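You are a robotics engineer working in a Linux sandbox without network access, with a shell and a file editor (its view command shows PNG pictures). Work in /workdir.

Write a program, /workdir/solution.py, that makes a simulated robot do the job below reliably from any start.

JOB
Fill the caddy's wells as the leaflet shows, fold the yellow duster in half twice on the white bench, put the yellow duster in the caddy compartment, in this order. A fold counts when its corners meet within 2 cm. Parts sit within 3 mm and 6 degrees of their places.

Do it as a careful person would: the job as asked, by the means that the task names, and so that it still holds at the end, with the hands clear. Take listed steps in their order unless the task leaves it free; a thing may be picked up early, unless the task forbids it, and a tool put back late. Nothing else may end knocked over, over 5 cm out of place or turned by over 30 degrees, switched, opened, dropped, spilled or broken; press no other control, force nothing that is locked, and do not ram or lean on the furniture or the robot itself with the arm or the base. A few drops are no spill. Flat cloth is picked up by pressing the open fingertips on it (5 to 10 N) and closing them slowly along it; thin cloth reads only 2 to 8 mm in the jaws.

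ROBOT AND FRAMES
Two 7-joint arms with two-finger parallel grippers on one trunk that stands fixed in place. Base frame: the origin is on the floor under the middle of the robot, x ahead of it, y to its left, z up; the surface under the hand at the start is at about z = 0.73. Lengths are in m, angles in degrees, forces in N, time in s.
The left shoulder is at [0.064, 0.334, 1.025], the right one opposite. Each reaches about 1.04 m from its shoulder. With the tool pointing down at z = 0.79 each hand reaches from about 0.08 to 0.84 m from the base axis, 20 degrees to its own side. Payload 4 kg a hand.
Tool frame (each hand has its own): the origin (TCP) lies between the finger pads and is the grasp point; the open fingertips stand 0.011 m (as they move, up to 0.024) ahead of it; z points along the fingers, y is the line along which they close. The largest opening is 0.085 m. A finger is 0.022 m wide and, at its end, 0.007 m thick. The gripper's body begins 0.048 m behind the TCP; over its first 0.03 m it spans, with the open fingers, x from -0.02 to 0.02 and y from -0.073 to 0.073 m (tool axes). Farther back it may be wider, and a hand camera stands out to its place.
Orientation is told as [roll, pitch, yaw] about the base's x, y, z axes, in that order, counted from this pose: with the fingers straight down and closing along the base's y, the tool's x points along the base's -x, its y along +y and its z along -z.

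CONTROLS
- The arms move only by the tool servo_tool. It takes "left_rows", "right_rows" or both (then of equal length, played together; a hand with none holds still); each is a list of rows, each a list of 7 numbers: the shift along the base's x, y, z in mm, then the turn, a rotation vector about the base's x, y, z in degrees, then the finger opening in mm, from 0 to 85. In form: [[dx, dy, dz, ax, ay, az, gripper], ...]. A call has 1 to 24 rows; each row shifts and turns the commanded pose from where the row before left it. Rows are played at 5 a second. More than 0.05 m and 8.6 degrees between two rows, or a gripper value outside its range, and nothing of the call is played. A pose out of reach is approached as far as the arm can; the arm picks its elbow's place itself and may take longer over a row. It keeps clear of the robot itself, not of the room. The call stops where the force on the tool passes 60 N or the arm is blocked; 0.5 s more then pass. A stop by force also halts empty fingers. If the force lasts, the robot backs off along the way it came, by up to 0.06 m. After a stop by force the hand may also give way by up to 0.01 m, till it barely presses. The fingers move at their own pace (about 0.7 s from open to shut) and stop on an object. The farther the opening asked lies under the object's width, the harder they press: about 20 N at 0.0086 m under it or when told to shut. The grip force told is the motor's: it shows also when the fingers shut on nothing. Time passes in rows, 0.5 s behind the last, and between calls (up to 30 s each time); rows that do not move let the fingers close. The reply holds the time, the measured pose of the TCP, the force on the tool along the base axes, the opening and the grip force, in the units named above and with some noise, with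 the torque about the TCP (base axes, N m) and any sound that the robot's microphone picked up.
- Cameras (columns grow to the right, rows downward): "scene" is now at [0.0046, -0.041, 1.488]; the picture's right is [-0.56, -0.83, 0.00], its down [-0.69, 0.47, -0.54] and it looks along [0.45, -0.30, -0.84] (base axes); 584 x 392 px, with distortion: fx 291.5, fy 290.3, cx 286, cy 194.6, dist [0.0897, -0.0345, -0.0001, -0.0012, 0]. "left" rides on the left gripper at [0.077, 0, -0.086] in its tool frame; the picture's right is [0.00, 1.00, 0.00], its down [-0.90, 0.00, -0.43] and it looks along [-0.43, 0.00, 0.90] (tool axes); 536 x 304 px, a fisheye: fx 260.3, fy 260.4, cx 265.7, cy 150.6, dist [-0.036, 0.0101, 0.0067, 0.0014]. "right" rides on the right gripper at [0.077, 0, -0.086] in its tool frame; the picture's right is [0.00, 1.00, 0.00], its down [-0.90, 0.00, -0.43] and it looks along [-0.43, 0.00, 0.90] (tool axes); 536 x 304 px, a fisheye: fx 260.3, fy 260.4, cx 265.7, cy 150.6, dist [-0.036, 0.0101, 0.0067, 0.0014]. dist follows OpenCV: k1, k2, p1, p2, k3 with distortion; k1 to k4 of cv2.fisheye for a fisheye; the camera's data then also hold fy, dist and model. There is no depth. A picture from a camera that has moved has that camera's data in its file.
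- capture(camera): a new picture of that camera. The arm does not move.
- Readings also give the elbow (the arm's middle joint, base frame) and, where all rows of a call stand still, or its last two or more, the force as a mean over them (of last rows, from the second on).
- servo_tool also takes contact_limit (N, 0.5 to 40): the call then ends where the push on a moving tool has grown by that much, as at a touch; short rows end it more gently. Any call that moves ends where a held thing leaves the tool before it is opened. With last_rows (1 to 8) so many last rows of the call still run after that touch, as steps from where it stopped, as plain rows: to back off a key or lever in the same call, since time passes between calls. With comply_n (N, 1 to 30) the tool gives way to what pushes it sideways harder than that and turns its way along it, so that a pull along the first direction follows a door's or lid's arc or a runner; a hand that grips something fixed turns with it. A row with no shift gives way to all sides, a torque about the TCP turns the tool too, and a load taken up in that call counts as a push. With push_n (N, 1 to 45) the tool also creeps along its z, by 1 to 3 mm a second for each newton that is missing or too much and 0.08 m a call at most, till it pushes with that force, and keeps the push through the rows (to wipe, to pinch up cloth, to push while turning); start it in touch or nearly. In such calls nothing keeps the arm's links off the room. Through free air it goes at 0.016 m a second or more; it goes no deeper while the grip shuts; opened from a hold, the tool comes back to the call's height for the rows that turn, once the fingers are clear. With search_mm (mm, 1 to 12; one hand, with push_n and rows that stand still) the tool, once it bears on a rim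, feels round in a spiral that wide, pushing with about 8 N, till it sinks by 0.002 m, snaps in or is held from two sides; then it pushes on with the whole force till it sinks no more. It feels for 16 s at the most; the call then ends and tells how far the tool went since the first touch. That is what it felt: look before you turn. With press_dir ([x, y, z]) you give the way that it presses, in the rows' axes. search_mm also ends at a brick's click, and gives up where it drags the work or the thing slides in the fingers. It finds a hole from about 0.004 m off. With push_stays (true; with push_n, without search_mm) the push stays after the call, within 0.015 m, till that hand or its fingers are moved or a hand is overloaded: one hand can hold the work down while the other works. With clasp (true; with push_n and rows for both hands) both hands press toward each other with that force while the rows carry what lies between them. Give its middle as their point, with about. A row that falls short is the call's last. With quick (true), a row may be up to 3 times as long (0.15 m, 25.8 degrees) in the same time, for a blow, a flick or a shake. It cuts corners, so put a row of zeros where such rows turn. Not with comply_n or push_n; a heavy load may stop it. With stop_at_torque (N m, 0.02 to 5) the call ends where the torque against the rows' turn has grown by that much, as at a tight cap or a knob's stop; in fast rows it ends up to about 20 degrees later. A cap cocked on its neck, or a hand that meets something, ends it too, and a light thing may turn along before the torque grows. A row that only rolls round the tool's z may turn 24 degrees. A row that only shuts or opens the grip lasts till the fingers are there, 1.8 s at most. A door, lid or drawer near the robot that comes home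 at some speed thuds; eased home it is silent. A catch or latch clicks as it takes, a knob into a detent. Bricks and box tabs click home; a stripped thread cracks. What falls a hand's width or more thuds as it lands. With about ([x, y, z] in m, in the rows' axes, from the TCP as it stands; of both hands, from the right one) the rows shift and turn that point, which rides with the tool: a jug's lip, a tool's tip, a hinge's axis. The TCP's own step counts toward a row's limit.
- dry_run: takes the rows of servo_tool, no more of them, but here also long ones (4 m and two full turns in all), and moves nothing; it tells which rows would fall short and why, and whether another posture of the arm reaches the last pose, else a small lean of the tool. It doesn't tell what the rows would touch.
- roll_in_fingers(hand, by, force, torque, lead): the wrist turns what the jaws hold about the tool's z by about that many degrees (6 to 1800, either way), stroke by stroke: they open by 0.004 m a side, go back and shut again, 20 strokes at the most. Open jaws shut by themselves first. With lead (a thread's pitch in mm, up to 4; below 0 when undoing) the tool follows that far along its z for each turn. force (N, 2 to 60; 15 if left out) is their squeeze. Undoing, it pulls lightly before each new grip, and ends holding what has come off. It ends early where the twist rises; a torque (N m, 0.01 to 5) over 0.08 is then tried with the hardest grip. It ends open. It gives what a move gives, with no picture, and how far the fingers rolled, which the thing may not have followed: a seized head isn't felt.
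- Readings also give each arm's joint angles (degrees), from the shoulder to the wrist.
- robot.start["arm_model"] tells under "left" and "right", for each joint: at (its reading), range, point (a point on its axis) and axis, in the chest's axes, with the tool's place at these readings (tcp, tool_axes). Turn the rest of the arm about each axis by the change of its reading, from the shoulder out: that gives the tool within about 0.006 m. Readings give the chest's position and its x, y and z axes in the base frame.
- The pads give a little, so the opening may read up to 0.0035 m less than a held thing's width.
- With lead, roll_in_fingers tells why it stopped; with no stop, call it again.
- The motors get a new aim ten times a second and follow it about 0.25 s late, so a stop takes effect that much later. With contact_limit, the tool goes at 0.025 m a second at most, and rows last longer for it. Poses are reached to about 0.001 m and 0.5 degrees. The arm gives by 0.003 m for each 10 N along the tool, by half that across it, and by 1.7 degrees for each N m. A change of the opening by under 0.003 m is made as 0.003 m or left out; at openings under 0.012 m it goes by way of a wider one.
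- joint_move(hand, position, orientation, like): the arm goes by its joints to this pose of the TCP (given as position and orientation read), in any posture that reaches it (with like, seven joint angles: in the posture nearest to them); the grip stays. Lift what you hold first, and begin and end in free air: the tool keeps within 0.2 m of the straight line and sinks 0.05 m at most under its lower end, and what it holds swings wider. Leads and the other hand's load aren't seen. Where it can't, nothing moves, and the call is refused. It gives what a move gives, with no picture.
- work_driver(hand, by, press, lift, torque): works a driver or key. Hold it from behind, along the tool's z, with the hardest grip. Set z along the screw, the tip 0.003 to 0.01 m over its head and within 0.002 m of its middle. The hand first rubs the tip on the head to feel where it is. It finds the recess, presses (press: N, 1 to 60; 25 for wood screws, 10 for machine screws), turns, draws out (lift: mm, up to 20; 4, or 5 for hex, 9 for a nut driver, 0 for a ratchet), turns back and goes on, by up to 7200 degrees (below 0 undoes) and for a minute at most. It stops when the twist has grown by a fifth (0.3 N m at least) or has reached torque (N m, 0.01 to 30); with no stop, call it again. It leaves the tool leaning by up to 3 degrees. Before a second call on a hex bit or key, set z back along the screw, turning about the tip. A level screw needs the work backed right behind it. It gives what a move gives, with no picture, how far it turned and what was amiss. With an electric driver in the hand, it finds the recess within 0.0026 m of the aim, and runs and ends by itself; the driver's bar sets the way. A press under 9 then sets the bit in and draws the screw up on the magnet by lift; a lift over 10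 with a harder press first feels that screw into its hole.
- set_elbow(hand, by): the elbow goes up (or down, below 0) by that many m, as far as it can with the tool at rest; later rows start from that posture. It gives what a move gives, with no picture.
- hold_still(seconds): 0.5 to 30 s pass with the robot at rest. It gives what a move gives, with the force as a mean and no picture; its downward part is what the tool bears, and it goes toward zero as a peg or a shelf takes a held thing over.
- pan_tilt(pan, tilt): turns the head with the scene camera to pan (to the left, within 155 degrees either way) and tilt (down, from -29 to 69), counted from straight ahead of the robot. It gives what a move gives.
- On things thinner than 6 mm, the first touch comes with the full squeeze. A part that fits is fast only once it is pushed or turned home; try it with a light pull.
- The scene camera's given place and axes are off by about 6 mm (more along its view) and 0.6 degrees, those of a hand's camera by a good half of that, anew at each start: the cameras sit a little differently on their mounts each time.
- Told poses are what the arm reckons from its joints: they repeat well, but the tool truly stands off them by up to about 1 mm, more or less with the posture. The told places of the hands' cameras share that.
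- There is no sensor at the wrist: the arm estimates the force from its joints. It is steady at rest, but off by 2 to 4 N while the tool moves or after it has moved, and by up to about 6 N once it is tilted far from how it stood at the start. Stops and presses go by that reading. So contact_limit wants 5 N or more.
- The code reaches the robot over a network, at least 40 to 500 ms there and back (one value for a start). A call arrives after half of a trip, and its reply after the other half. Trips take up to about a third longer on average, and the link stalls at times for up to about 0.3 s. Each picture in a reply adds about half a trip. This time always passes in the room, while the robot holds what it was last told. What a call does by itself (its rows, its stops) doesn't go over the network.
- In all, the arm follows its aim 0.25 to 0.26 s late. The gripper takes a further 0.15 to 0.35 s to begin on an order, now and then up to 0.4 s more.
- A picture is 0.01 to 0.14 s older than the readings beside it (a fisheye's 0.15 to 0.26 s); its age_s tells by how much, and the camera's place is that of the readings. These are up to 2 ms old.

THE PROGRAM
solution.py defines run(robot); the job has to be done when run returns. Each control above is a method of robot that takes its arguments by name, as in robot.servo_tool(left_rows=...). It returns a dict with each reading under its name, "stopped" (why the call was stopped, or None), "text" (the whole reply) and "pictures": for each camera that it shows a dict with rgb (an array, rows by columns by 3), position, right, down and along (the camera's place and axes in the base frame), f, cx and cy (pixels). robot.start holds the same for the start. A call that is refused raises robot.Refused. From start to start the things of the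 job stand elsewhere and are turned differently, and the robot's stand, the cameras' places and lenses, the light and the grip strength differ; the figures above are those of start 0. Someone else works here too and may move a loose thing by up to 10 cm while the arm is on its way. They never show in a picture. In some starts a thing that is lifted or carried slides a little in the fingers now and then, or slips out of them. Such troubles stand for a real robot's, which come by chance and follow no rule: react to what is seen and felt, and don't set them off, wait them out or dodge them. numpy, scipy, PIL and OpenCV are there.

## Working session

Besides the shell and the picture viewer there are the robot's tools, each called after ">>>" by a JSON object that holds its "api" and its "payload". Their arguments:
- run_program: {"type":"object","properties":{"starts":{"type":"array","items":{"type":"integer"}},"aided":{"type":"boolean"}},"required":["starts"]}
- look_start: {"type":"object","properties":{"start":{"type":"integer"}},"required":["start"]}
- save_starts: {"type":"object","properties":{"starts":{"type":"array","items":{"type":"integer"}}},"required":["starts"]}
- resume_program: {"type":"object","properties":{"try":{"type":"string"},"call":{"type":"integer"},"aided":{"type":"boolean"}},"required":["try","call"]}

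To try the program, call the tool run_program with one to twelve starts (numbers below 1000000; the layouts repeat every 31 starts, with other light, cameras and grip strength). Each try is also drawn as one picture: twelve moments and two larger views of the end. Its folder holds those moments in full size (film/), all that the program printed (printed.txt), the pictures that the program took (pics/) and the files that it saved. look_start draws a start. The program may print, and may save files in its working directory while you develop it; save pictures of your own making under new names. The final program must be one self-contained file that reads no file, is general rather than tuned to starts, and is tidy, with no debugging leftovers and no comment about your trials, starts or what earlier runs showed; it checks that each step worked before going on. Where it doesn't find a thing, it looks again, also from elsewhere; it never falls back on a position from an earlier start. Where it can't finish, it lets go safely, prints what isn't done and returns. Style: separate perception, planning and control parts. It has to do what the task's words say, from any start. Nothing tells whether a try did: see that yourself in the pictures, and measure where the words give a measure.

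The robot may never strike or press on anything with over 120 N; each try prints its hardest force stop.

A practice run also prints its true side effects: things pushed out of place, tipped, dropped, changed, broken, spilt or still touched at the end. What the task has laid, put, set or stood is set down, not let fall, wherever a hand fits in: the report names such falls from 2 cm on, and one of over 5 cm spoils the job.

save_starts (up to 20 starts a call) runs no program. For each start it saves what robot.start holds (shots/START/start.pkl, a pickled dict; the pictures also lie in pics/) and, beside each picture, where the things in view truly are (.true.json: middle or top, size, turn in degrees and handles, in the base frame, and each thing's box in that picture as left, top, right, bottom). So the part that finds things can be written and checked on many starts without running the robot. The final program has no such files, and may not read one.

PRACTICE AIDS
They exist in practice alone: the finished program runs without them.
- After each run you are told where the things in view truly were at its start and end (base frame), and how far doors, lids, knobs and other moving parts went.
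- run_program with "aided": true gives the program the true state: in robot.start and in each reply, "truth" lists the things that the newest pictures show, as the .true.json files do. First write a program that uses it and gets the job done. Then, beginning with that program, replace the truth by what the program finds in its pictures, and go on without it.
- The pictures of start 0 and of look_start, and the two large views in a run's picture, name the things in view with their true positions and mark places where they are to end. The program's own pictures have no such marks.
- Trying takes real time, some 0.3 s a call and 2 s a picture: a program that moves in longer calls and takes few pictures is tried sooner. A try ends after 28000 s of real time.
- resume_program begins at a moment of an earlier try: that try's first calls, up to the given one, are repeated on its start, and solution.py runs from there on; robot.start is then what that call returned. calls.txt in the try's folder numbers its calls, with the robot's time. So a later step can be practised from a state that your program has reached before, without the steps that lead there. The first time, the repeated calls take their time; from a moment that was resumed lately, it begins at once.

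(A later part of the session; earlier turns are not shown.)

```bash
cd /workdir && cat src/40_view.py src/50_scene.py
```

```text
# --------------------------------------------------------------------------------------
# Perception: pictures and edges
# --------------------------------------------------------------------------------------

GAMMA = 2.2


class View:
    """A white-balanced picture with its camera. Pixels that show the hand are not valid."""

    def __init__(self, picture, tool=None, opening=0.0, mount=(0.0,) * 6):
        u, _, v = np.linalg.svd(np.array([picture["right"], picture["down"], picture["along"]], float).T)
        self.told = Pose(np.array(picture["position"], float), u @ v)
        self.focal = np.array([picture["f"], picture.get("fy", picture["f"])])
        self.centre = np.array([picture["cx"], picture["cy"]])
        self.distortion = np.array(picture.get("dist", (0.0,) * 5), float)
        self.fisheye = picture.get("model") == "fisheye"
        self.tool, self.opening = tool, opening
        self.camera = self.mounted(mount).camera
        rgb = np.asarray(picture["rgb"], np.float32)
        self.valid = self._valid_pixels(rgb)
        colour = rgb / self._white(rgb)
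        self.colour = np.where(rgb > 250, colour.max(axis=2, keepdims=True), colour)
        slopes = length(cv2.Sobel(self.colour, -1, 1, 0) / 8)
        self.grain = np.median(slopes[(self.valid > 0) & (rgb.max(axis=2) < 250) & (self.colour.max(axis=2) > 0.45)])

    def _valid_pixels(self, rgb):
        valid = (cv2.blur(rgb.max(axis=2), (3, 3)) > 6).astype(np.uint8)
        if self.tool is not None:
            for link in hand_links(self.opening)[:-2]:
                faces = [polygon(face, 12)[0] for face in link] + [link.reshape(-1, 3)]
                cv2.fillConvexPoly(valid, self._hull(place(self.tool, np.concatenate(faces))), 0)
        return cv2.erode(valid, np.ones((7, 7), np.uint8), borderValue=0).astype(np.float32)

    def _hull(self, points):
        return cv2.convexHull(np.round(np.clip(self.project(points), -2000, 2000)).astype(np.int32))

    def _white(self, rgb):
        """The colour of the brightest surfaces, with its tint taken from where they aren't overexposed."""
        def brightest(pixels):
            darkest = pixels.min(axis=1)
            low, high = np.percentile(darkest, [96, 99.5])
            return np.median(pixels[(darkest >= low) & (darkest <= high)], axis=0)

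        pixels = cv2.blur(rgb, (5, 5))[self.valid > 0][::5]
        white = brightest(pixels[pixels.max(axis=1) < 240])
        return white * np.max(brightest(pixels) / white)

    def mounted(self, mount):
        """The same picture, with the camera shifted and turned on its mount by these six values."""
        view = copy.copy(self)
        view.camera = compose(self.told, Pose(np.array(mount[:3]), turn(mount[3:])))
        return view

    def without(self, bodies):
        """The same picture, not valid where these clouds of points show."""
        view, covered = copy.copy(self), np.zeros(self.valid.shape, np.uint8)
        for points in bodies:
            cv2.fillConvexPoly(covered, self._hull(points), 1)
        view.valid = self.valid * (cv2.dilate(covered, np.ones((5, 5), np.uint8)) == 0)
        return view

    def project(self, points):
        x, y, z = np.moveaxis(local_to(self.camera, points), -1, 0)
        if self.fisheye:
            radius = np.hypot(x, y) + 1e-12
            angle = np.arctan2(radius, z)
            gain = angle * np.polyval([*self.distortion[3::-1], 1.0], angle ** 2) / radius
            return np.stack([x * gain, y * gain], axis=-1) * self.focal + self.centre
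        depth = np.maximum(z, 0.4 * np.hypot(x, y) + 1e-6)
        x, y = x / depth, y / depth
        k1, k2, p1, p2, k3 = self.distortion
        square = x * x + y * y
        gain = np.polyval([k3, k2, k1, 1.0], np.minimum(square, 1.8))
        bent = [x * gain + 2 * p1 * x * y + p2 * (square + 2 * x * x),
                y * gain + 2 * p2 * x * y + p1 * (square + 2 * y * y)]
        return np.stack(bent, axis=-1) * self.focal + self.centre

    def at(self, image, pixels):
        """An image of this view, read between its pixels."""
        rows = pixels.astype(np.float32).reshape(len(pixels), -1, 2)
        values = cv2.remap(image, rows, None, cv2.INTER_LINEAR)
        return values.reshape(pixels.shape[:-1] + image.shape[2:])

    def sample(self, image, points):
        """An image of this view at points of the room, and whether the view shows them."""
        pixels = self.project(points)
        return self.at(image, pixels), self.at(self.valid, pixels) > 0.99


Outline = namedtuple("Outline", "view points tangents change")
Fit = namedtuple("Fit", "values hits shown")


def placed_outline(view, frame, curve, change=None):
    """A curve of a thing, with the inside on its left as seen; `change` is the colour step outward."""
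    return Outline(view, place(frame, curve[0]), curve[1] @ frame.R.T, change)


def find_edges(outline, reach):
    """For each point of an outline: the edge nearby, the way across it and how clear it is."""
    view = outline.view
    pixels = view.project(outline.points)
    forward = unit(view.project(outline.points + 1e-4 * outline.tangents) - pixels)
    outward = np.column_stack([-forward[:, 1], forward[:, 0]])
    offsets = np.arange(-reach - 1.5, reach + 1.51, 0.5)
    spots = (pixels[:, None, None] + offsets[:, None, None] * outward[:, None, None]
             + np.array([-1.0, 0.0, 1.0])[:, None] * forward[:, None, None])
    light = (view.at(view.colour, spots) ** GAMMA).mean(axis=2)
    profile = light / (GAMMA * (light.mean(axis=1, keepdims=True) + 0.01) ** (1 - 1 / GAMMA))
    slope = ndimage.gaussian_filter1d(profile, 1.2, axis=1, order=1, mode="nearest") * 2
    slope = length(slope) if outline.change is None else slope @ unit(outline.change)
    slope = slope[:, 2:-2] * (view.at(view.valid, spots[:, 2:-2, 1]) > 0.99)
    offsets = offsets[2:-2]
    before, here, after = slope[:, :-2], slope[:, 1:-1], slope[:, 2:]
    peaks = (here > before) & (here >= after) & (before != 0) & (after != 0)
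    best = np.argmax(peaks * here * np.exp(-0.5 * (offsets[1:-1] / reach) ** 2), axis=1)
    before, here, after, peak = (a[np.arange(len(best)), best] for a in (before, here, after, peaks))
    offset = offsets[1:-1][best] + 0.25 * (after - before) / np.maximum(2 * here - before - after, 1e-6) * peak
    clarity = np.clip((here * peak - 0.004 - 1.6 * view.grain) / 0.04, 0, 1)
    return pixels + offset[:, None] * outward, outward, clarity, view.at(view.valid, pixels) > 0.99


def fit_outlines(model, guess, spread, reaches=(6, 3, 2, 2)):
    """The values, about `spread` from the guess, for which the model's outlines lie on edges.

    With them, for each outline, how many of its points found an edge and how many were in view.
    """
    guess, spread = np.array(guess, float), np.array(spread, float)
    values = guess.copy()
    for reach in reaches:
        outlines = model(values)
        edges, outward, clarity, shown = joined(find_edges(line, reach) for line in outlines if len(line.points))

        def misses(trial):
            pixels = np.concatenate([line.view.project(line.points) for line in model(trial)])
            return np.sum((pixels - edges) * outward, axis=1)

        miss = misses(values)
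        slopes = np.column_stack([(misses(values + step) - miss) * 100 for step in np.diag(spread / 100)])
        step = np.zeros(len(values))
        for _ in range(6):
            weighted = slopes.T * clarity / (1 + ((miss + slopes @ step) / (0.25 * reach)) ** 2) ** 2
            step = -np.linalg.solve(weighted @ slopes + np.eye(len(step)), weighted @ miss + (values - guess) / spread)
        values += step * spread
        miss += slopes @ step
    owner = np.repeat(np.arange(len(outlines)), [len(line.points) for line in outlines])
    hits = (abs(miss) < 0.8) & (clarity > 0.1)
    return Fit(values, np.bincount(owner, hits, len(outlines)), np.bincount(owner, shown, len(outlines)))


def share_found(fit, which=slice(None)):
    """The share of these outlines of a fit that lies on edges."""
    return fit.hits[which].sum() / max(fit.shown[which].sum(), 12)


def tint(colour):
    """Brightness and two axes of hue, on a scale of ratios."""
    return np.log(np.asarray(colour, np.float32) + 0.06) @ np.float32(
        [[1 / 3, 0.707, 0.408], [1 / 3, -0.707, 0.408], [1 / 3, 0.0, -0.816]])


def likeness(colours, reference, shade=0.35):
    """From 0 to 1: how well colours match a reference, allowing for shading and for the camera."""
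    wanted = tint(reference)
    strength, hue = length(wanted[1:]), unit(wanted[1:] + 1e-6)
    off = tint(colours) - wanted
    return np.exp(-0.5 * ((off[..., 0] / shade) ** 2
                          + (off[..., 1:] @ hue / (0.05 + 0.22 * strength)) ** 2
                          + (off[..., 1:] @ [-hue[1], hue[0]] / (0.05 + 0.06 * strength)) ** 2)).astype(np.float32)


class Grid:
    """A level grid of square cells over part of a frame."""

    def __init__(self, frame, x_range, y_range, cell):
        self.frame, self.cell = Pose(level(frame.p), frame.R), cell
        self.corner = np.array([x_range[0], y_range[0]])
        self.local = lattice(np.arange(*x_range, cell), np.arange(*y_range, cell), 0.0)
        self.points = place(self.frame, self.local)
        self.shape = self.points.shape[:2]

    def cells(self, points):
        index = np.round((local_to(self.frame, points)[..., :2] - self.corner) / self.cell).astype(int)
        return tuple(np.moveaxis(np.clip(index, 0, np.array(self.shape) - 1), -1, 0))

    def paint(self, views, images, height, unseen=0.0):
        """The mean of the views' images at this height, or map of heights."""
        total, count = np.zeros(self.shape, np.float32), np.zeros(self.shape, np.float32)
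        for view, image in zip(views, images):
            values, shown = view.sample(image, self.points + np.multiply.outer(height, UP))
            total += values * shown
            count += shown
        return np.where(count > 0, total / np.maximum(count, 1), unseen).astype(np.float32)

    def match(self, layer, marks, weights, yaw=0.0):
        """For a pattern of weighted marks set on each cell in turn, its sum over the layer."""
        offsets = np.round((marks @ turn(UP * yaw).T @ self.frame.R)[:, :2] / self.cell).astype(int)
        half = abs(offsets).max()
        kernel = np.zeros((2 * half + 1,) * 2, np.float32)
        np.add.at(kernel, tuple((offsets + half).T), weights)
        return cv2.filter2D(layer, -1, kernel, borderType=cv2.BORDER_REPLICATE)

    def best(self, scores):
        """Of score maps keyed by yaw, the highest score with its place and yaw."""
        yaw = max(scores, key=lambda key: scores[key].max())
        cell = np.unravel_index(np.argmax(scores[yaw]), self.shape)
        return float(scores[yaw][cell]), self.points[cell], yaw


def contrast_marks(curve, gap):
    """Marks that score the step down from just inside a level curve to just outside it."""
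    points, tangents = curve
    outward = np.cross(tangents, UP) * gap
    return np.concatenate([points - outward, points + outward]), np.repeat([1.0, -1.0], len(points)) / len(points)
# --------------------------------------------------------------------------------------
# Perception: bench, leaflet and caddy
# --------------------------------------------------------------------------------------

ROBOT = upright(0.0, 0.0, 0.0, 0.0)


def bench_rim():
    """The bench's left, near and right edges."""
    a, b, c, d = rectangle((-BENCH_DEPTH / 2, BENCH_DEPTH / 2 - 0.08), (-BENCH_WIDTH / 2, BENCH_WIDTH / 2))
    return joined([segment(c, d, 50), segment(d, a, 70), segment(a, b, 50)])


def refine_bench(views, bench, reaches=(5, 3, 2)):
    def model(v):
        return [placed_outline(view, upright(v[0], v[1], BENCH_TOP, v[2]), bench_rim(), (-1, -1, -1)) for view in views]

    x, y, yaw = fit_outlines(model, [*bench.p[:2], heading(bench.R[:, 0])], (0.01, 0.01, 0.03), reaches).values
    return upright(x, y, BENCH_TOP, yaw)


def find_bench(views):
    grid = Grid(ROBOT, (-0.2, 1.4), (-1.1, 1.1), 0.008)
    whiteness = grid.paint(views, [np.clip(view.colour.min(axis=2), 0.4, 0.9) for view in views], BENCH_TOP, 0.5)
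    marks = contrast_marks(bench_rim(), 0.016)
    score, middle, yaw = grid.best({yaw: grid.match(whiteness, *marks, yaw) for yaw in np.radians(np.arange(-90, 91, 2))})
    return refine_bench(views, upright(*middle[:2], BENCH_TOP, yaw)) if score > 0.12 else None


def caddy_outlines(view, caddy, empty):
    """The caddy's top edges, with the rims of the wells that are empty."""
    hollows = [circle(WELLS[k].centre, WELLS[k].radius, 40) for k in empty] + [polygon(rectangle(*COMPARTMENT), 15)]
    return [placed_outline(view, caddy, joined(hollows), WOOD), placed_outline(view, caddy, polygon(rectangle(*CADDY_TOP_FACE), 20))]


def refine_caddy(views, caddy, empty, reaches=(6, 3, 2, 2)):
    def model(v):
        return [line for view in views for line in caddy_outlines(view, upright(v[0], v[1], CADDY_TOP, v[2]), empty)]

    fit = fit_outlines(model, [*caddy.p[:2], heading(caddy.R[:, 0])], (0.005, 0.005, 0.03), reaches)
    return upright(*fit.values[:2], CADDY_TOP, fit.values[2]), fit


def calibrate(views, caddy, empty):
    """The caddy's pose and the camera's place on its mount, from views with the hand turned different ways."""
    def model(v):
        return [line for view in views for line in caddy_outlines(view.mounted(v[4:]), upright(*v[:4]), empty)]

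    fit = fit_outlines(model, [*caddy.p[:2], CADDY_TOP, heading(caddy.R[:, 0])] + [0.0] * 6,
                       [0.004, 0.004, 0.0004, 0.02] + [0.003] * 3 + [0.006] * 3, (8, 6, 4, 3, 2, 2))
    return upright(*fit.values[:2], CADDY_TOP, fit.values[3]), fit


def find_caddy(views, bench):
    """The wooden square on the bench, turned so that its dark wells lie at its back."""
    grid = Grid(bench, (-0.45, 0.35), (-0.5, 0.5), 0.004)
    wood = grid.paint(views, [likeness(view.colour, WOOD) for view in views], CADDY_TOP)
    squares = [polygon(rectangle((-half, half), (-half, half)), 30)[0] for half in (0.03, 0.07, 0.113, 0.13, 0.15)]
    weights = np.repeat([0.25, 0.25, 0.5, -0.5, -0.25], 120) / 120
    score, middle, yaw = grid.best({yaw: grid.match(wood, np.concatenate(squares), weights, yaw)
                                    for yaw in np.radians(np.arange(0, 90, 3))})
    if score < 0.25:
        return None
    grid = Grid(upright(*middle, yaw), (-0.14, 0.14), (-0.14, 0.14), 0.002)
    darkness = -grid.paint(views, [np.clip(view.colour[..., 0], 0.45, 0.85) for view in views], CADDY_TOP, 0.7)
    marks = contrast_marks(joined(circle(well.centre, well.radius - 0.002, 24) for well in WELLS), 0.006)
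    near = length(grid.local) < 0.015
    _, middle, yaw = grid.best({yaw: grid.match(darkness, *marks, yaw) * near for yaw in yaw + np.arange(4) * np.pi / 2})
    return upright(*middle[:2], CADDY_TOP, yaw)


def find_board(views, bench, caddy):
    """The bluish board that the caddy stands on."""
    box = [place(caddy, polygon(rectangle(*CADDY_TOP_FACE, z), 8)[0]) for z in (0.0, BOARD_TOP - CADDY_TOP)]
    views = [view.without([np.concatenate(box)]) for view in views]
    grid = Grid(Pose(caddy.p, bench.R), (-0.36, 0.36), (-0.33, 0.33), 0.004)
    blueness = [np.clip((view.colour[..., 2] / (view.colour[..., 0] + 0.02) - 1.07) / 0.05, -1, 1) for view in views]
    layer = grid.paint(views, blueness, BOARD_TOP)
    marks = lattice(*(np.arange(low + 0.002, high, 0.004) for low, high in BOARD), 0.0).reshape(-1, 3)
    _, middle, yaw = grid.best({yaw: grid.match(layer, marks, np.ones(len(marks)), yaw) - 1e6 * (length(grid.local) > 0.16)
                                for yaw in heading(bench.R[:, 0]) + np.radians(np.arange(-16, 17, 2))})

    def model(v):
        return [placed_outline(view, upright(v[0], v[1], BOARD_TOP, v[2]), polygon(rectangle(*BOARD), 40), WHITE) for view in views]

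    x, y, yaw = fit_outlines(model, [*middle[:2], yaw], (0.004, 0.004, 0.02), (6, 4, 3)).values
    return upright(x, y, BOARD_TOP, yaw)


def on_leaflet(left, up):
    """Points of the leaflet's face in its frame, whose origin is the middle of its foot."""
    left, up = np.broadcast_arrays(left, up)
    return np.stack([up * np.sin(LEAFLET_LEAN), left, up * np.cos(LEAFLET_LEAN)], axis=-1)


def plan_rim():
    corners = rectangle((-0.5, 0.5), (-0.5, 0.5)) * PLAN_SIDE
    return polygon(on_leaflet(PLAN_CENTRE[0] + corners[:, 1], PLAN_CENTRE[1] + corners[:, 0]), 12)


def refine_leaflet(views, leaflet):
    def model(v):
        return [placed_outline(view, upright(v[0], v[1], BENCH_TOP, v[2]), plan_rim(), WHITE) for view in views]

    x, y, yaw = fit_outlines(model, [*leaflet.p[:2], heading(leaflet.R[:, 0])], (0.01, 0.01, 0.01), (8, 5, 3, 2)).values
    return upright(x, y, BENCH_TOP, yaw)


def find_leaflet(views, bench):
    """The leaflet, by the brown square on it that shows the filled caddy from above."""
    spots = place(bench, lattice(np.arange(-0.02, 0.2, 0.006), np.arange(-0.15, 0.2, 0.006), 0.0))
    ring = polygon(rectangle((-1, 1), (-1, 1)), 5)[0] * PLAN_SIDE / 2
    total = np.zeros(spots.shape[:2])
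    for view in views:
        brown = likeness(view.colour, PLAN_BROWN, 0.15)
        for scale, weight in ((0.4, 0.5), (0.85, 0.5), (1.2, -1.0)):
            marks = on_leaflet(PLAN_CENTRE[0] + scale * ring[:, 1], PLAN_CENTRE[1] + scale * ring[:, 0]) @ bench.R.T
            values, shown = view.sample(brown, spots[:, :, None] + marks)
            total += weight * (values * shown).mean(axis=2)
    if total.max() < 0.3:
        return None
    return refine_leaflet(views, Pose(spots[np.unravel_index(np.argmax(total), total.shape)], bench.R))


def read_plan(views, leaflet):
    """The parts in the order of the wells, from their tops in the leaflet's view from above; None if unclear."""
    spots = np.array([circle(well.centre, well.radius / 3, 8)[0] for well in WELLS]) * PLAN_SIDE / CADDY_SIDE
    points = place(leaflet, on_leaflet(PLAN_CENTRE[0] + spots[..., 1], PLAN_CENTRE[1] + spots[..., 0]))
    seen = [view.sample(view.colour, points) for view in sorted(views, key=lambda view: length(view.camera.p - points[2, 0]))]
    seen = [np.median(colours, axis=1) for colours, shown in seen if shown.all()][:3]
    if not seen:
        return None
    tops = tint([colour_of(part, height_of(part)) for part in PARTS])
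    unlike = length((tint(np.mean(seen, axis=0))[:, None] - tops) * [0.3, 1.0, 1.0])
    misfit = np.array([[radius_of(part, 0.01) > well.radius for part in PARTS] for well in WELLS])
    wells, order = optimize.linear_sum_assignment(unlike + 10 * misfit)
    return [PARTS[k] for k in order] if unlike[wells, order].max() < 0.6 else None
```

```bash
cd /workdir && cat src/55_parts.py src/70_route.py
```

```text
# --------------------------------------------------------------------------------------
# Perception: the parts
# --------------------------------------------------------------------------------------

SURE = 0.42
NO_CURVE = (np.zeros((0, 3)), np.zeros((0, 3)))


def unhidden(part, eye, points):
    """Which points of a part's surface the part itself doesn't hide from an eye in its frame."""
    rays = points[:, None] + unit(eye - points)[:, None] * np.arange(0.002, 0.06, 0.002)[:, None]
    return np.all(length(rays[..., :2]) >= radius_of(part, rays[..., 2]) - 0.0002, axis=1)


def part_edges(part, eye):
    """The flanks and the rims of a part that make edges, seen from an eye in its frame."""
    profile = np.array([(0.0, part.profile[0][1]), *part.profile, (0.0, height_of(part))])
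    spokes = along(np.linspace(0, 2 * np.pi, 48, endpoint=False))
    flanks, rims, facing = [NO_CURVE], [], []
    for (r0, z0), (r1, z1) in zip(profile, profile[1:]):
        facing.append((z1 - z0) * (spokes @ eye - r0) > (r1 - r0) * (eye[2] - z0))
        if z1 - z0 > 0.003 and 0 < facing[-1].sum() < len(spokes):
            grazing = (r0 + (r1 - r0) / (z1 - z0) * (eye[2] - z0)) / length(eye[:2])
            for spoke in along(heading(eye) + np.arccos(grazing) * np.array([-1, 1])):
                flanks.append(segment(r0 * spoke + UP * z0, r1 * spoke + UP * z1, int((z1 - z0) / 0.002)))
    for (r, z), below, above in zip(part.profile, facing, facing[1:]):
        shows = (below | above) if z == height_of(part) else (below != above)
        rims.append((UP * z + r * spokes[shows], np.cross(UP, spokes[shows])))
    return [(points[unhidden(part, eye, points)], tangents[unhidden(part, eye, points)])
            for points, tangents in (joined(flanks), joined(rims))]


def views_of(views, point, most=6):
    """The nearest of the views that show a point."""
    showing = [view for view in views if view.sample(view.valid, point[None])[1][0]]
    return sorted(showing, key=lambda view: length(view.camera.p - point))[:most]


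def nudged(pose, pivot, axes, values):
    """A pose shifted along three axes and turned about them through a point of its own."""
    R = turn(axes @ values[3:6]) @ pose.R
    return Pose(place(pose, pivot) + axes @ values[:3] - R @ pivot, R)


def refine_part(views, part, pose, spread, reaches):
    """The part's pose near a guess, and the share of its edges that show there."""
    curves = [(view, curve) for view in views for curve in part_edges(part, local_to(pose, view.camera.p))]

    def model(v):
        frame = nudged(pose, UP * height_of(part) / 2, np.eye(3), v)
        return [placed_outline(view, frame, curve) for view, curve in curves]

    fit = fit_outlines(model, np.zeros(6), spread, reaches)
    flanks, rims = share_found(fit, slice(0, None, 2)), share_found(fit, slice(1, None, 2))
    return nudged(pose, UP * height_of(part) / 2, np.eye(3), fit.values), min(share_found(fit), rims + 0.15, flanks + 0.3)


def surface_colours(view, part, pose, points, normals):
    """The colours at points of a part, and how squarely the view shows each."""
    eye = local_to(pose, view.camera.p)
    colours, shown = view.sample(view.colour, place(pose, points))
    return colours, np.maximum(np.sum(unit(eye - points) * normals, axis=1) - 0.15, 0) * shown * unhidden(part, eye, points)


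def colour_agreement(views, part, pose):
    """From 0 to 1: how well the colours where the part would show are the part's."""
    heights = np.linspace(part.profile[0][1] + 0.004, height_of(part) - 0.002, 14)
    if part.label:
        heights = heights[(heights < part.label[0] - 0.003) | (heights > part.label[1] + 0.003)]
    points, tangents = joined(circle(UP * z, radius_of(part, z), 16) for z in heights)
    lid = circle(UP * height_of(part), 0.6 * part.profile[-1][0], 16)[0]
    points, normals = np.vstack([points, lid]), np.vstack([np.cross(tangents, UP), np.tile(UP, (16, 1))])
    bands = np.searchsorted([top for top, _ in part.bands], points[:, 2])
    total = weight = 0.0
    for view in views:
        colours, facing = surface_colours(view, part, pose, points, normals)
        match = np.choose(bands, [likeness(colours, colour, 0.5) for _, colour in part.bands])
        total, weight = total + match @ facing, weight + facing.sum()
    return total / max(weight, 1.0)


def find_label(views, part, pose):
    """The turn about its axis that gives the part's pose its label, and from 0 to 1 how much of that shows."""
    low, high, colour = part.label
    angles = np.radians(np.arange(0, 360, 2))
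    heights = np.linspace(max(low, part.profile[0][1] + 0.002), high, 5) + np.linspace(-0.001, 0.001, 5)
    normals = np.tile(along(angles), (len(heights), 1))
    points = normals * radius_of(part, high) + UP * np.repeat(heights, len(angles))[:, None]
    body, step = tint(colour_of(part, high)), tint(colour) - tint(colour_of(part, high))
    step[0] *= colour == WHITE
    votes = np.zeros(len(angles))
    for view in views:
        colours, facing = surface_colours(view, part, pose, points, normals)
        shares = np.clip((tint(colours) - body) @ step / (step @ step), 0, 1).reshape(len(heights), -1)
        facing = facing.reshape(len(heights), -1)
        votes += np.clip(np.max(shares * (facing > 0), axis=0) * 4 - 1.6, -1, 1) * facing.mean(axis=0)
    apart = abs(wrap(angles[:, None] - angles))
    scores = ((apart < LABEL_ARC / 2) + 0.02 * np.cos(apart)) @ votes
    shown = (apart[np.argmax(scores)] < LABEL_ARC / 2) @ np.maximum(votes, 0)
    return wrap(angles[np.argmax(scores)] - np.pi), min(shown / 12, 1.0)


def is_lying(pose):
    return abs(pose.R[2, 2]) < 0.7


def flipped(part, pose):
    """The pose with the part's two ends changed over."""
    return Pose(place(pose, UP * height_of(part)), pose.R * [1.0, -1.0, -1.0])


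def lying_pose(part, middle, yaw, support):
    R = turn(UP * yaw) @ turn([0.0, np.pi / 2, 0.0])
    return Pose(level(middle, support + radius_of(part)) - R[:, 2] * height_of(part) / 2, R)


def peaks(score, count, apart):
    """The cells of the highest peaks of a map."""
    rows, columns = np.nonzero(score == ndimage.maximum_filter(score, apart))
    order = np.argsort(-score[rows, columns])[:count]
    return list(zip(rows[order], columns[order]))


def weakest_side(grid, layer, sides, yaw=0.0):
    """For an outline set on each cell in turn, the step down across it, mostly by its weakest side."""
    steps = [grid.match(layer, *contrast_marks(side, 0.004), yaw) for side in sides]
    return np.min(steps, axis=0) + 0.3 * np.mean(steps, axis=0)


def sides_lying(part):
    """The outline from above of a part that lies along x: its foot, one flank, its top and the other flank."""
    heights = np.linspace(0.002, height_of(part) - 0.001, 12)
    flank = np.column_stack([heights - height_of(part) / 2, radius_of(part, heights), 0 * heights])
    other, forward = flank * [1, -1, 1], np.tile([1.0, 0.0, 0.0], (12, 1))
    return [segment(flank[0], other[0], 8), (other, forward), segment(other[-1], flank[-1], 8), (flank, -forward)]


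def part_guesses(views, part, grid, ground, free):
    """Likely poses of a part, standing or lying, on the free cells of a grid."""
    radius, height = radius_of(part), height_of(part)
    if part.bands[0][1] == WHITE:
        images = {WHITE: [np.clip(view.colour.min(axis=2), 0.6, 1.2) for view in views]}
        quarters = list(zip(*(np.split(column, 4) for column in circle(np.zeros(3), radius, 32))))
        standing = weakest_side(grid, grid.paint(views, images[WHITE], ground + height, 0.8), quarters)
    else:
        images = {colour: [likeness(view.colour, colour, 0.5) for view in views] for _, colour in part.bands}
        standing = sum(grid.match(grid.paint(views, images[colour_of(part, z)], ground + z),
                                  circle(np.zeros(3), 0.7 * radius_of(part, z), 12)[0], np.ones(12))
                       for z in np.linspace(0.1, 1.0, 5) * height)
    guesses = [upright(*grid.points[cell][:2], ground[cell], 0.0) for cell in peaks(np.where(free, standing, -9), 3, 9)]
    layer = sum(grid.paint(views, pictures, ground + radius + 0.004, np.median(pictures[0])) for pictures in images.values())
    yaws = np.radians(np.arange(0, 360, 15))
    lying = np.array([weakest_side(grid, layer, sides_lying(part), yaw) for yaw in yaws])
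    for cell in peaks(np.where(free, lying.max(axis=0), -9), 2, 15):
        guess = lying_pose(part, grid.points[cell], yaws[np.argmax(lying[(slice(None), *cell)])], ground[cell])
        guesses += [guess, flipped(part, guess)]
    return guesses


def clear_views(views, point, bodies):
    """The views that show a point, without the bodies that stand before it."""
    def before(view):
        return [body for body in bodies if length(body - view.camera.p).min() < length(point - view.camera.p)]

    return [view.without(before(view)) for view in views_of(views, point)]


def check_part(views, part, guess, others, rise=0.004):
    """The guess refined on the views that show it, and from 0 to 1 how sure that is the part."""
    views = clear_views(views, place(guess, UP * height_of(part) * 0.7), others)
    if not views:
        return guess, 0.0
    lean = (0.03, 0.03, 0.15) if is_lying(guess) else (0.08, 0.08, 1e-4)
    pose, _ = refine_part(views, part, guess, (0.004, 0.004, rise, *lean), (7, 4))
    pose, share = refine_part(views, part, pose, (0.002, 0.002, rise, *lean), (3, 2, 2))
    return pose, share * np.sqrt(colour_agreement(views, part, pose))


def right_way_up(views, part, pose):
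    """The white tube looks the same from both ends but for its stripe."""
    if part.bands[0][1] != WHITE:
        return pose
    views = views_of(views, middle_of(part, pose))
    other = flipped(part, pose)
    return other if find_label(views, part, other)[1] > find_label(views, part, pose)[1] + 0.1 else pose


def settled(scene, part, pose):
    """A part seen nearly upright and nearly on the ground stands on it."""
    ground = float(scene.ground(pose.p, radius_of(part, 0.0) * 0.5))
    if pose.R[2, 2] > np.cos(np.radians(3)) and abs(pose.p[2] - ground) < 0.004:
        return upright(*middle_of(part, pose)[:2], ground, 0.0)
    return pose


def find_parts(views, scene, wanted):
    """Enters in the scene those of the wanted parts that the views show."""
    grid = Grid(scene.bench, (-BENCH_DEPTH / 2, BENCH_DEPTH / 2), (-BENCH_WIDTH / 2, BENCH_WIDTH / 2 + 0.01), 0.003)
    x, y, _ = np.moveaxis(local_to(scene.leaflet, grid.points), -1, 0)
    free, ground = (x < 0) | (y > LEAFLET_WIDTH / 2), scene.ground(grid.points)
    for part in sorted(wanted, key=lambda part: part.bands[0][1] == WHITE):
        others = scene.bodies()
        for body in others:
            free[grid.cells(body)] = False
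        guesses = part_guesses(views, part, grid, ground, ndimage.binary_erosion(free, iterations=2))
        pose, score = max((check_part(views, part, guess, others) for guess in guesses
                           if len(views_of(views, middle_of(part, guess))) > 1), key=lambda found: found[1], default=(None, 0))
        if score > SURE:
            scene.parts[part] = settled(scene, part, right_way_up(views, part, pose))


def find_held(view, scene, part, hold, slack):
    """From one picture: a held part's pose in the tool frame, how well it fits, and the caddy's pose.

    `slack` is how far the part may lie off the guess along the fingers.
    """
    near = view.without(scene.bodies(without=[part]))
    for reaches, share in (((8, 5, 3), 1.0), ((3, 2, 2), 0.5)):
        curves = part_edges(part, local_to(compose(view.tool, hold), view.camera.p))
        guess = hold

        def model(v):
            frame = compose(view.tool, nudged(guess, UP * height_of(part) / 2, np.eye(3), v))
            return [placed_outline(near, frame, curve) for curve in curves]

        fit = fit_outlines(model, np.zeros(6), np.array([0.004, 0.001, slack, 0.008, 0.06, 0.002]) * share, reaches)
        hold = nudged(guess, UP * height_of(part) / 2, np.eye(3), fit.values)
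    behind = near.without([place(compose(view.tool, hold), part_skin(part, 0.008))])
    caddy, caddy_fit = refine_caddy([behind], scene.caddy, scene.empty_wells())
    return hold, share_found(fit), caddy if share_found(caddy_fit) > 0.5 else None
# --------------------------------------------------------------------------------------
# Planning: free space and routes
# --------------------------------------------------------------------------------------

ROW_SHIFT, ROW_TURN = 0.04, np.radians(8)
TRAVEL_MARGIN = 0.012


class Terrain:
    """How high everything on and around the bench stands, with a margin beside and over each thing."""

    def __init__(self, scene, margin, headroom, without=None):
        self.grid = Grid(scene.bench, (-0.5, 0.35), (-0.5, 0.5), 0.002)
        self.margin = margin
        self.height = scene.ground(self.grid.points, margin) + headroom
        x, y, _ = np.moveaxis(local_to(scene.leaflet, self.grid.points), -1, 0)
        slope = BENCH_TOP + (x + margin + 0.004) / np.tan(LEAFLET_LEAN)
        self._raise((y < LEAFLET_WIDTH / 2 + margin + 0.004), np.minimum(slope, BENCH_TOP + LEAFLET_HEIGHT))
        self._raise(self.grid.local[..., 0] > BENCH_DEPTH / 2 - 0.02 - margin, 3.0)
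        for part, pose in scene.parts.items():
            if part is not without:
                self._add_part(part, pose)
        if scene.missing():
            self._raise(True, CADDY_FLOOR + max(map(height_of, PARTS)) + headroom)

    def _raise(self, where, height):
        self.height = np.maximum(self.height, np.where(where, height, 0.0))

    def _add_part(self, part, pose):
        points = place(pose, part_skin(part, 0.0015))
        tops = np.zeros(self.grid.shape, np.float32)
        np.maximum.at(tops, self.grid.cells(points), points[:, 2] + self.margin)
        size = 2 * max(round(self.margin / self.grid.cell), 1) + 1
        self._raise(True, cv2.dilate(tops, cv2.getStructuringElement(cv2.MORPH_ELLIPSE, (size, size))))

    def lift(self, pose, skin):
        """How far these points of a tool at this pose must rise to be clear; below 0 if they are."""
        points = place(pose, skin)
        return float(np.max(self.height[self.grid.cells(points)] - points[:, 2]))


def turning(hand, start, goal, joint):
    """The tool's axes from share 0 to share 1 of a move, the way round that spares the last joint."""
    (swing, twist), (end_swing, end_twist) = swing_and_twist(start.R), swing_and_twist(goal.R)
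    roll = joint + wrap(wrist_roll(hand, start) - joint)
    bearing = wrap(heading(shoulder_to_wrist(hand, goal)) - heading(shoulder_to_wrist(hand, start)))
    by = wrist_roll(hand, goal) - roll + bearing
    if abs(wrap(by)) < 0.4:
        by = wrap(by)
    return (lambda share: turn(swing + (end_swing - swing) * share) @ tool_frame(along(twist + by * share)),
            np.hypot(length(end_swing - swing), by))


def in_rows(poses, step=ROW_SHIFT):
    """The way through these nearby poses, after the first, cut into rows."""
    rows = []
    for a, b in zip(poses, poses[1:]):
        by = turn_vector(b.R @ a.R.T)
        count = int(max(length(b.p - a.p) / step, length(by) / ROW_TURN) / 1.04) + 1
        rows += [Pose(a.p + (b.p - a.p) * share, turn(by * share) @ a.R) for share in np.arange(1, count + 1) / count]
    return rows


def route(terrain, hand, start, goal, skin, joint):
    """Up, across and down from start to goal, as low and as directly as the terrain allows."""
    axes, angle = turning(hand, start, goal, joint)
    inward = -terrain.grid.frame.R[:, 0]
    aside = np.cross(UP, unit(level(goal.p - start.p) + 1e-6))
    middle = (start.p + goal.p) / 2
    options = []
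    for via in [middle, middle + 0.07 * aside, middle - 0.07 * aside, middle + 0.2 * inward,
                start.p + 0.12 * inward, goal.p + 0.12 * inward, start.p + 0.25 * inward, goal.p + 0.25 * inward]:
        marks = np.cumsum([0.0, length(via - start.p) + 1e-6, length(goal.p - via) + 1e-6])
        count = int(max(marks[2] / ROW_SHIFT, angle / ROW_TURN)) + 1
        shares = np.linspace(0, 1, 2 * count + 1)
        points = np.column_stack([np.interp(shares * marks[2], marks, xs) for xs in zip(start.p, via, goal.p)])
        poses = [leaned_into_reach(hand, point, axes(share)) for point, share in zip(points, shares)]
        lifts = ndimage.maximum_filter1d([max(terrain.lift(pose, skin), 0.0) for pose in poses], 5)
        options.append((0.01 * count + 0.2 * marks[2] + 4 * lifts.max(), lifts[::2], poses[::2]))
        if lifts.max() <= max(lifts[0], lifts[-1]) < 0.1:
            break
    _, lifts, poses = min(options, key=lambda option: option[0])
    if lifts.max() > 0.35:
        return None
    across = [leaned_into_reach(hand, pose.p + UP * lift, pose.R) for pose, lift in zip(poses, lifts)]
    rise = [start] + [moved(start, UP * lifts[0])] * (2 if lifts[0] > 0.002 else 0)
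    fall = [moved(goal, UP * lifts[-1])] * (2 if lifts[-1] > 0.002 else 0) + [goal]
    return in_rows(rise + across[1:-1] + fall)


def parking(hand, bench):
    """A pose out to the hand's own side, well away from the wall behind the bench."""
    side = 1 if hand == "left" else -1
    for bearing in np.radians(np.arange(70, -30, -10)) * side:
        point = level(SHOULDER[hand] + 0.33 * along(bearing), 1.0)
        if local_to(bench, point)[0] < 0.06:
            break
    return Pose(point, tool_frame(along(bearing - side * 1.4)))
```

```bash
cd /workdir && cat src/72_grasp.py src/80_rig.py
```

```text
# --------------------------------------------------------------------------------------
# Planning: taking a part and setting it down
# --------------------------------------------------------------------------------------

FINGER_PLAY = 0.006
RELEASE_PLAY = 0.004
BARE_FOOT = 0.0245
HEADINGS = np.radians(np.arange(0, 360, 10))
MARGIN_COSTS = ((0.010, 0.0), (0.007, 0.6), (0.004, 2.5), (0.002, 8.0))
TIGHT = 3.0
Transfer = namedtuple("Transfer", "cost part well hand pick put")


def opening_for(part, play):
    return round(2 * (radius_of(part) + play), 4)


def reach_down(part, tilt):
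    """How far the fingertips reach under the TCP when they hold the part."""
    tilt = np.radians(tilt)
    return fingertip(2 * radius_of(part) - 0.004) * np.cos(tilt) + FINGER_HALF_WIDTH * abs(np.sin(tilt))


def picks(scene, part, pose):
    """Tool poses that hold the part as it stands or lies, in groups that hold it the same way."""
    if is_lying(pose):
        waist = place(pose, UP * part.waist)
        for sign, tilt in itertools.product((1, -1), range(-60, 61, 10)):
            R = tool_frame(sign * pose.R[:, 2], tilt)
            height = max(scene.ground(waist) + 0.0025, waist[2] - 0.02) + reach_down(part, tilt)
            yield [Pose(waist + R[:, 2] * (height - waist[2]) / R[2, 2], R)]
        return
    standing = pose if pose.R[2, 2] > 0 else flipped(part, pose)
    for tilt in (0, 6, -6, 12, -12, 20, -20, 30, -30, 45, -45):
        middle = UP * (BARE_FOOT + reach_down(part, tilt))
        yield [compose(standing, Pose(middle, tool_frame(along(angle), tilt))) for angle in HEADINGS]


def hold_of(tool, pose):
    """The part's pose in the tool frame once the pads have centred it."""
    hold = compose(inverse(tool), pose)
    axis = unit(hold.R[:, 2] * [1, 0, 1])
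    return Pose(hold.p * [1, 0, 1], np.column_stack([np.cross([0, 1, 0], axis), [0, 1, 0], axis]))


def tool_for(hold, pose, angle):
    """The tool pose that stands a held part on this pose, with the camera toward `angle`."""
    return compose(Pose(pose.p, turn(UP * (angle + np.pi))), inverse(hold))


class Clearance:
    """What it costs to come down on a pose with the fingers round a part."""

    def __init__(self, scene, part):
        self.part = part
        self.terrains = [(Terrain(scene, margin, 0.001, part), cost) for margin, cost in MARGIN_COSTS]

    def cost(self, hand, pose, play):
        if not (can_take(hand, pose) and in_reach(hand, moved(pose, UP * 0.05))):
            return np.inf
        skin = hand_skin(opening_for(self.part, play))
        return next((cost for terrain, cost in self.terrains if terrain.lift(pose, skin) <= 0), np.inf)


def hold_tilt(hold):
    """By how many degrees the tool is tilted when the held part is upright."""
    return np.degrees(np.arctan2(hold.R[0, 2], -hold.R[2, 2]))


def into_well(scene, index):
    """Ends of a transfer with the part in a well, best where the neighbours don't hide the well."""
    seat = scene.seat(index)
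    filled_side = scene.caddy.R[:, 1] * (index > 0)

    def puts(hold):
        if abs(hold_tilt(hold)) < 21:
            for angle in HEADINGS:
                yield 1.5 * max(along(angle) @ filled_side, 0) + 0.06 * max(hold_tilt(hold), 0), tool_for(hold, seat, angle)

    return puts


def into_compartment(scene, part):
    """Ends of a transfer with the part on a free spot of the compartment.

    It is stood upright if the hold allows that, else laid so that it can be stood up next. The middle is
    kept for parts that lie.
    """
    others = [pose.p for other, pose in scene.parts.items() if other is not part and other not in scene.filled]
    spots = [(-0.025, 0.0), (-0.025, 0.04), (-0.025, -0.04)] if is_lying(scene.parts[part]) else [
        (-0.083, 0.083), (-0.083, -0.083), (-0.083, 0.0), (-0.02, 0.083), (-0.02, -0.083)]
    spots = [level(place(scene.caddy, [*spot, 0.0]), CADDY_FLOOR) for spot in spots]
    spots = [spot for spot in spots if all(length(spot - other) > 0.07 for other in others)][:3]

    def puts(hold):
        tilt = hold_tilt(hold)
        for spot, angle in itertools.product(spots, HEADINGS[::2]):
            if abs(tilt) < 61:
                yield 4.0 + 0.0008 * tilt ** 2, tool_for(hold, upright(*spot, 0.0), angle)
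            elif abs(abs(tilt) - 90) < 46:
                R = tool_frame(along(angle), tilt - np.sign(tilt) * 90)
                middle = spot + UP * radius_of(part)
                leaning = Pose(middle, tool_frame(-R @ hold.R[:, 2], 45))
                awkward = (not any(can_take(hand, leaning) for hand in HANDS)
                           or any(length(other - middle - 0.06 * R @ hold.R[:, 2]) < 0.08 for other in others))
                yield 11.0 + 3.0 * awkward, Pose(middle - R @ middle_of(part, hold), R)

    return puts


def transfers(scene, part, well, rolls, hand_costs):
    """Ways to move a part into a well, or with None for the well into the compartment."""
    clearance, pose, found = Clearance(scene, part), scene.parts[part], []
    puts = into_compartment(scene, part) if well is None else into_well(scene, well)
    for group in picks(scene, part, pose):
        hold = hold_of(group[0], pose)
        lean = np.degrees(length(swing_and_twist(group[0].R)[0]))
        for hand in HANDS:
            cost, pick = min(((clearance.cost(hand, tool, FINGER_PLAY) + 0.15 * abs(wrist_roll(hand, tool) - rolls[hand]), tool)
                              for tool in group), key=lambda option: option[0])
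            if np.isfinite(cost):
                ends = [(extra + clearance.cost(hand, tool, RELEASE_PLAY)
                         + 0.15 * abs(wrist_roll(hand, tool) - wrist_roll(hand, pick)), tool) for extra, tool in puts(hold)]
                extra, put = min(ends, key=lambda option: option[0], default=(np.inf, None))
                found.append(Transfer(cost + extra + hand_costs[hand] + 0.04 * lean, part, well, hand, pick, put))
    return [transfer for transfer in found if np.isfinite(transfer.cost)]


def next_transfers(scene, part, rolls, hand_costs):
    """The best next moves toward putting a part in its well: straight there, by way of the
    compartment, or first taking a neighbour out of the way."""
    def own(scene):
        return (transfers(scene, part, len(scene.filled), rolls, hand_costs)
                + transfers(scene, part, None, rolls, hand_costs))

    def cheapest(options):
        return min((transfer.cost for transfer in options), default=np.inf)

    options = own(scene)
    for other, pose in scene.parts.items():
        if cheapest(options) > TIGHT and other not in (part, *scene.filled) and length(pose.p - scene.parts[part].p) < 0.15:
            cleared = copy.copy(scene)
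            cleared.parts = {**scene.parts, other: moved(pose, -UP)}
            after = min(cheapest(own(cleared)), 30.0)
            options += [transfer._replace(cost=transfer.cost + after)
                        for transfer in transfers(scene, other, None, rolls, hand_costs)]
    return sorted(options, key=lambda transfer: transfer.cost)
# --------------------------------------------------------------------------------------
# Control: the arms and their cameras
# --------------------------------------------------------------------------------------

MOST_ROWS = 24
DOWN = [0.0, 0.0, -1.0]


class Setback(Exception):
    """A step did not work; the message tells which."""


class Rig:
    """Both arms, with what they read and what they were last told."""

    def __init__(self, robot):
        self.robot = robot
        self._read(robot.start)
        self.aim = dict(self.pose)
        self.opening = {hand: min(self.width(hand), WIDE_OPEN) for hand in HANDS}
        self.mount = {hand: np.zeros(6) for hand in HANDS}
        self.at_rest = True

    def _read(self, reply):
        self.reply = reply
        self.pose = {hand: Pose(np.array(reply[hand + "_position"]),
                                Rotation.from_euler("xyz", reply[hand + "_orientation"], degrees=True).as_matrix()
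                                * [-1.0, 1.0, -1.0]) for hand in HANDS}

    def width(self, hand):
        return self.reply[hand + "_gripper_width"]

    def force(self, hand):
        return np.array(self.reply[hand + "_ft_force"])

    def last_joint(self, hand):
        return np.radians(self.reply[hand + "_joint angles"][6]) * (-1 if hand == "left" else 1)

    def wait(self, seconds=0.5):
        self._read(self.robot.hold_still(seconds=seconds))

    def turn_head(self, pan, tilt):
        self._read(self.robot.pan_tilt(pan=pan, tilt=tilt))
        self.wait()

    def rest(self):
        """Waits until neither the arms nor the fingers move."""
        for _ in range(6):
            if self.at_rest:
                break
            before = {hand: (self.pose[hand], self.width(hand)) for hand in HANDS}
            self.wait()
            self.at_rest = all(length(self.pose[hand].p - pose.p) < 0.0008 and abs(self.width(hand) - width) < 0.0005
                               and length(turn_vector(self.pose[hand].R @ pose.R.T)) < 0.006
                               for hand, (pose, width) in before.items())

    def settle(self, *hands):
        """In free air: takes the poses reached as the ones to go on from."""
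        self.rest()
        self.aim.update({hand: self.pose[hand] for hand in hands})

    def view_of(self, camera, picture):
        if camera not in HANDS:
            return View(picture)
        return View(picture, self.pose[camera], self.width(camera), self.mount[camera])

    def look(self, camera):
        self.rest()
        return self.view_of(camera, self.robot.capture(camera=camera)["pictures"][camera])

    def _rows(self, hand, track):
        lasts = [self.aim[hand]] + [pose for pose, _ in track]
        return [np.r_[(pose.p - last.p) * 1000, np.degrees(turn_vector(pose.R @ last.R.T)), opening * 1000].tolist()
                for last, (pose, opening) in zip(lasts, track)]

    def _astray(self, hands):
        return any(length(self.pose[hand].p - self.aim[hand].p) > 0.009
                   or length(turn_vector(self.pose[hand].R @ self.aim[hand].R.T)) > 0.08 for hand in hands)

    def play(self, tracks, **options):
        """Plays lists of (pose, opening) by hand, and tells why they were stopped, if they were."""
        for first in range(0, max(map(len, tracks.values())), MOST_ROWS):
            piece = {hand: (track + track[-1:] * MOST_ROWS * 4)[first:min(first + MOST_ROWS, max(map(len, tracks.values())))]
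                     for hand, track in tracks.items()}
            self._read(self.robot.servo_tool(**{hand + "_rows": self._rows(hand, piece[hand]) for hand in piece}, **options))
            self.at_rest = False
            for hand in piece:
                self.aim[hand], self.opening[hand] = piece[hand][-1]
            stopped = self.reply["stopped"]
            if not stopped and "push_n" not in options and self._astray(tracks):
                self.rest()
                stopped = "the arm fell short" if self._astray(tracks) else None
            if stopped:
                self.aim.update({hand: self.pose[hand] for hand in tracks})
                return stopped
        return None

    def follow(self, ways, opening=None, **options):
        """Plays lists of poses by hand, with one more row at the end for the arm to catch up."""
        return self.play({hand: [(pose, self.opening[hand] if opening is None else opening) for pose in way + way[-1:]]
                          for hand, way in ways.items()}, **options)

    def move(self, goals, step=ROW_SHIFT, opening=None, **options):
        """Straight to nearby poses."""
        return self.follow({hand: in_rows([self.aim[hand], goal], step) for hand, goal in goals.items()}, opening, **options)

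    def shift(self, hands, by, step=ROW_SHIFT, **options):
        return self.move({hand: moved(self.aim[hand], by) for hand in hands}, step, **options)

    def grip(self, hands, opening, rows=2, **options):
        return self.play({hand: [(self.aim[hand], opening)] * rows for hand in hands}, **options)

    def home_in(self, hand, goal, tolerance):
        """To a nearby pose, aiming off by what the arm is seen to miss it."""
        aim = goal
        for _ in range(4):
            if self.move({hand: aim}, 0.008):
                raise Setback(f"the {hand} hand was stopped: {self.reply['stopped']}")
            self.rest()
            miss = goal.p - self.pose[hand].p
            if length(miss[:2]) < tolerance:
                break
            aim = Pose(aim.p + miss, goal.R @ self.pose[hand].R.T @ aim.R)

    def would_reach(self, ways):
        """Whether the robot expects to follow these lists of poses from where it stands."""
        count = max(map(len, ways.values()))
        picks = np.unique(np.linspace(0, count - 1, MOST_ROWS).round().astype(int))
        rows = {hand + "_rows": self._rows(hand, [(way[min(k, len(way) - 1)], self.opening[hand]) for k in picks])
                for hand, way in ways.items()}
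        return not any("would fall short" in key for key in self.robot.dry_run(**rows))
```

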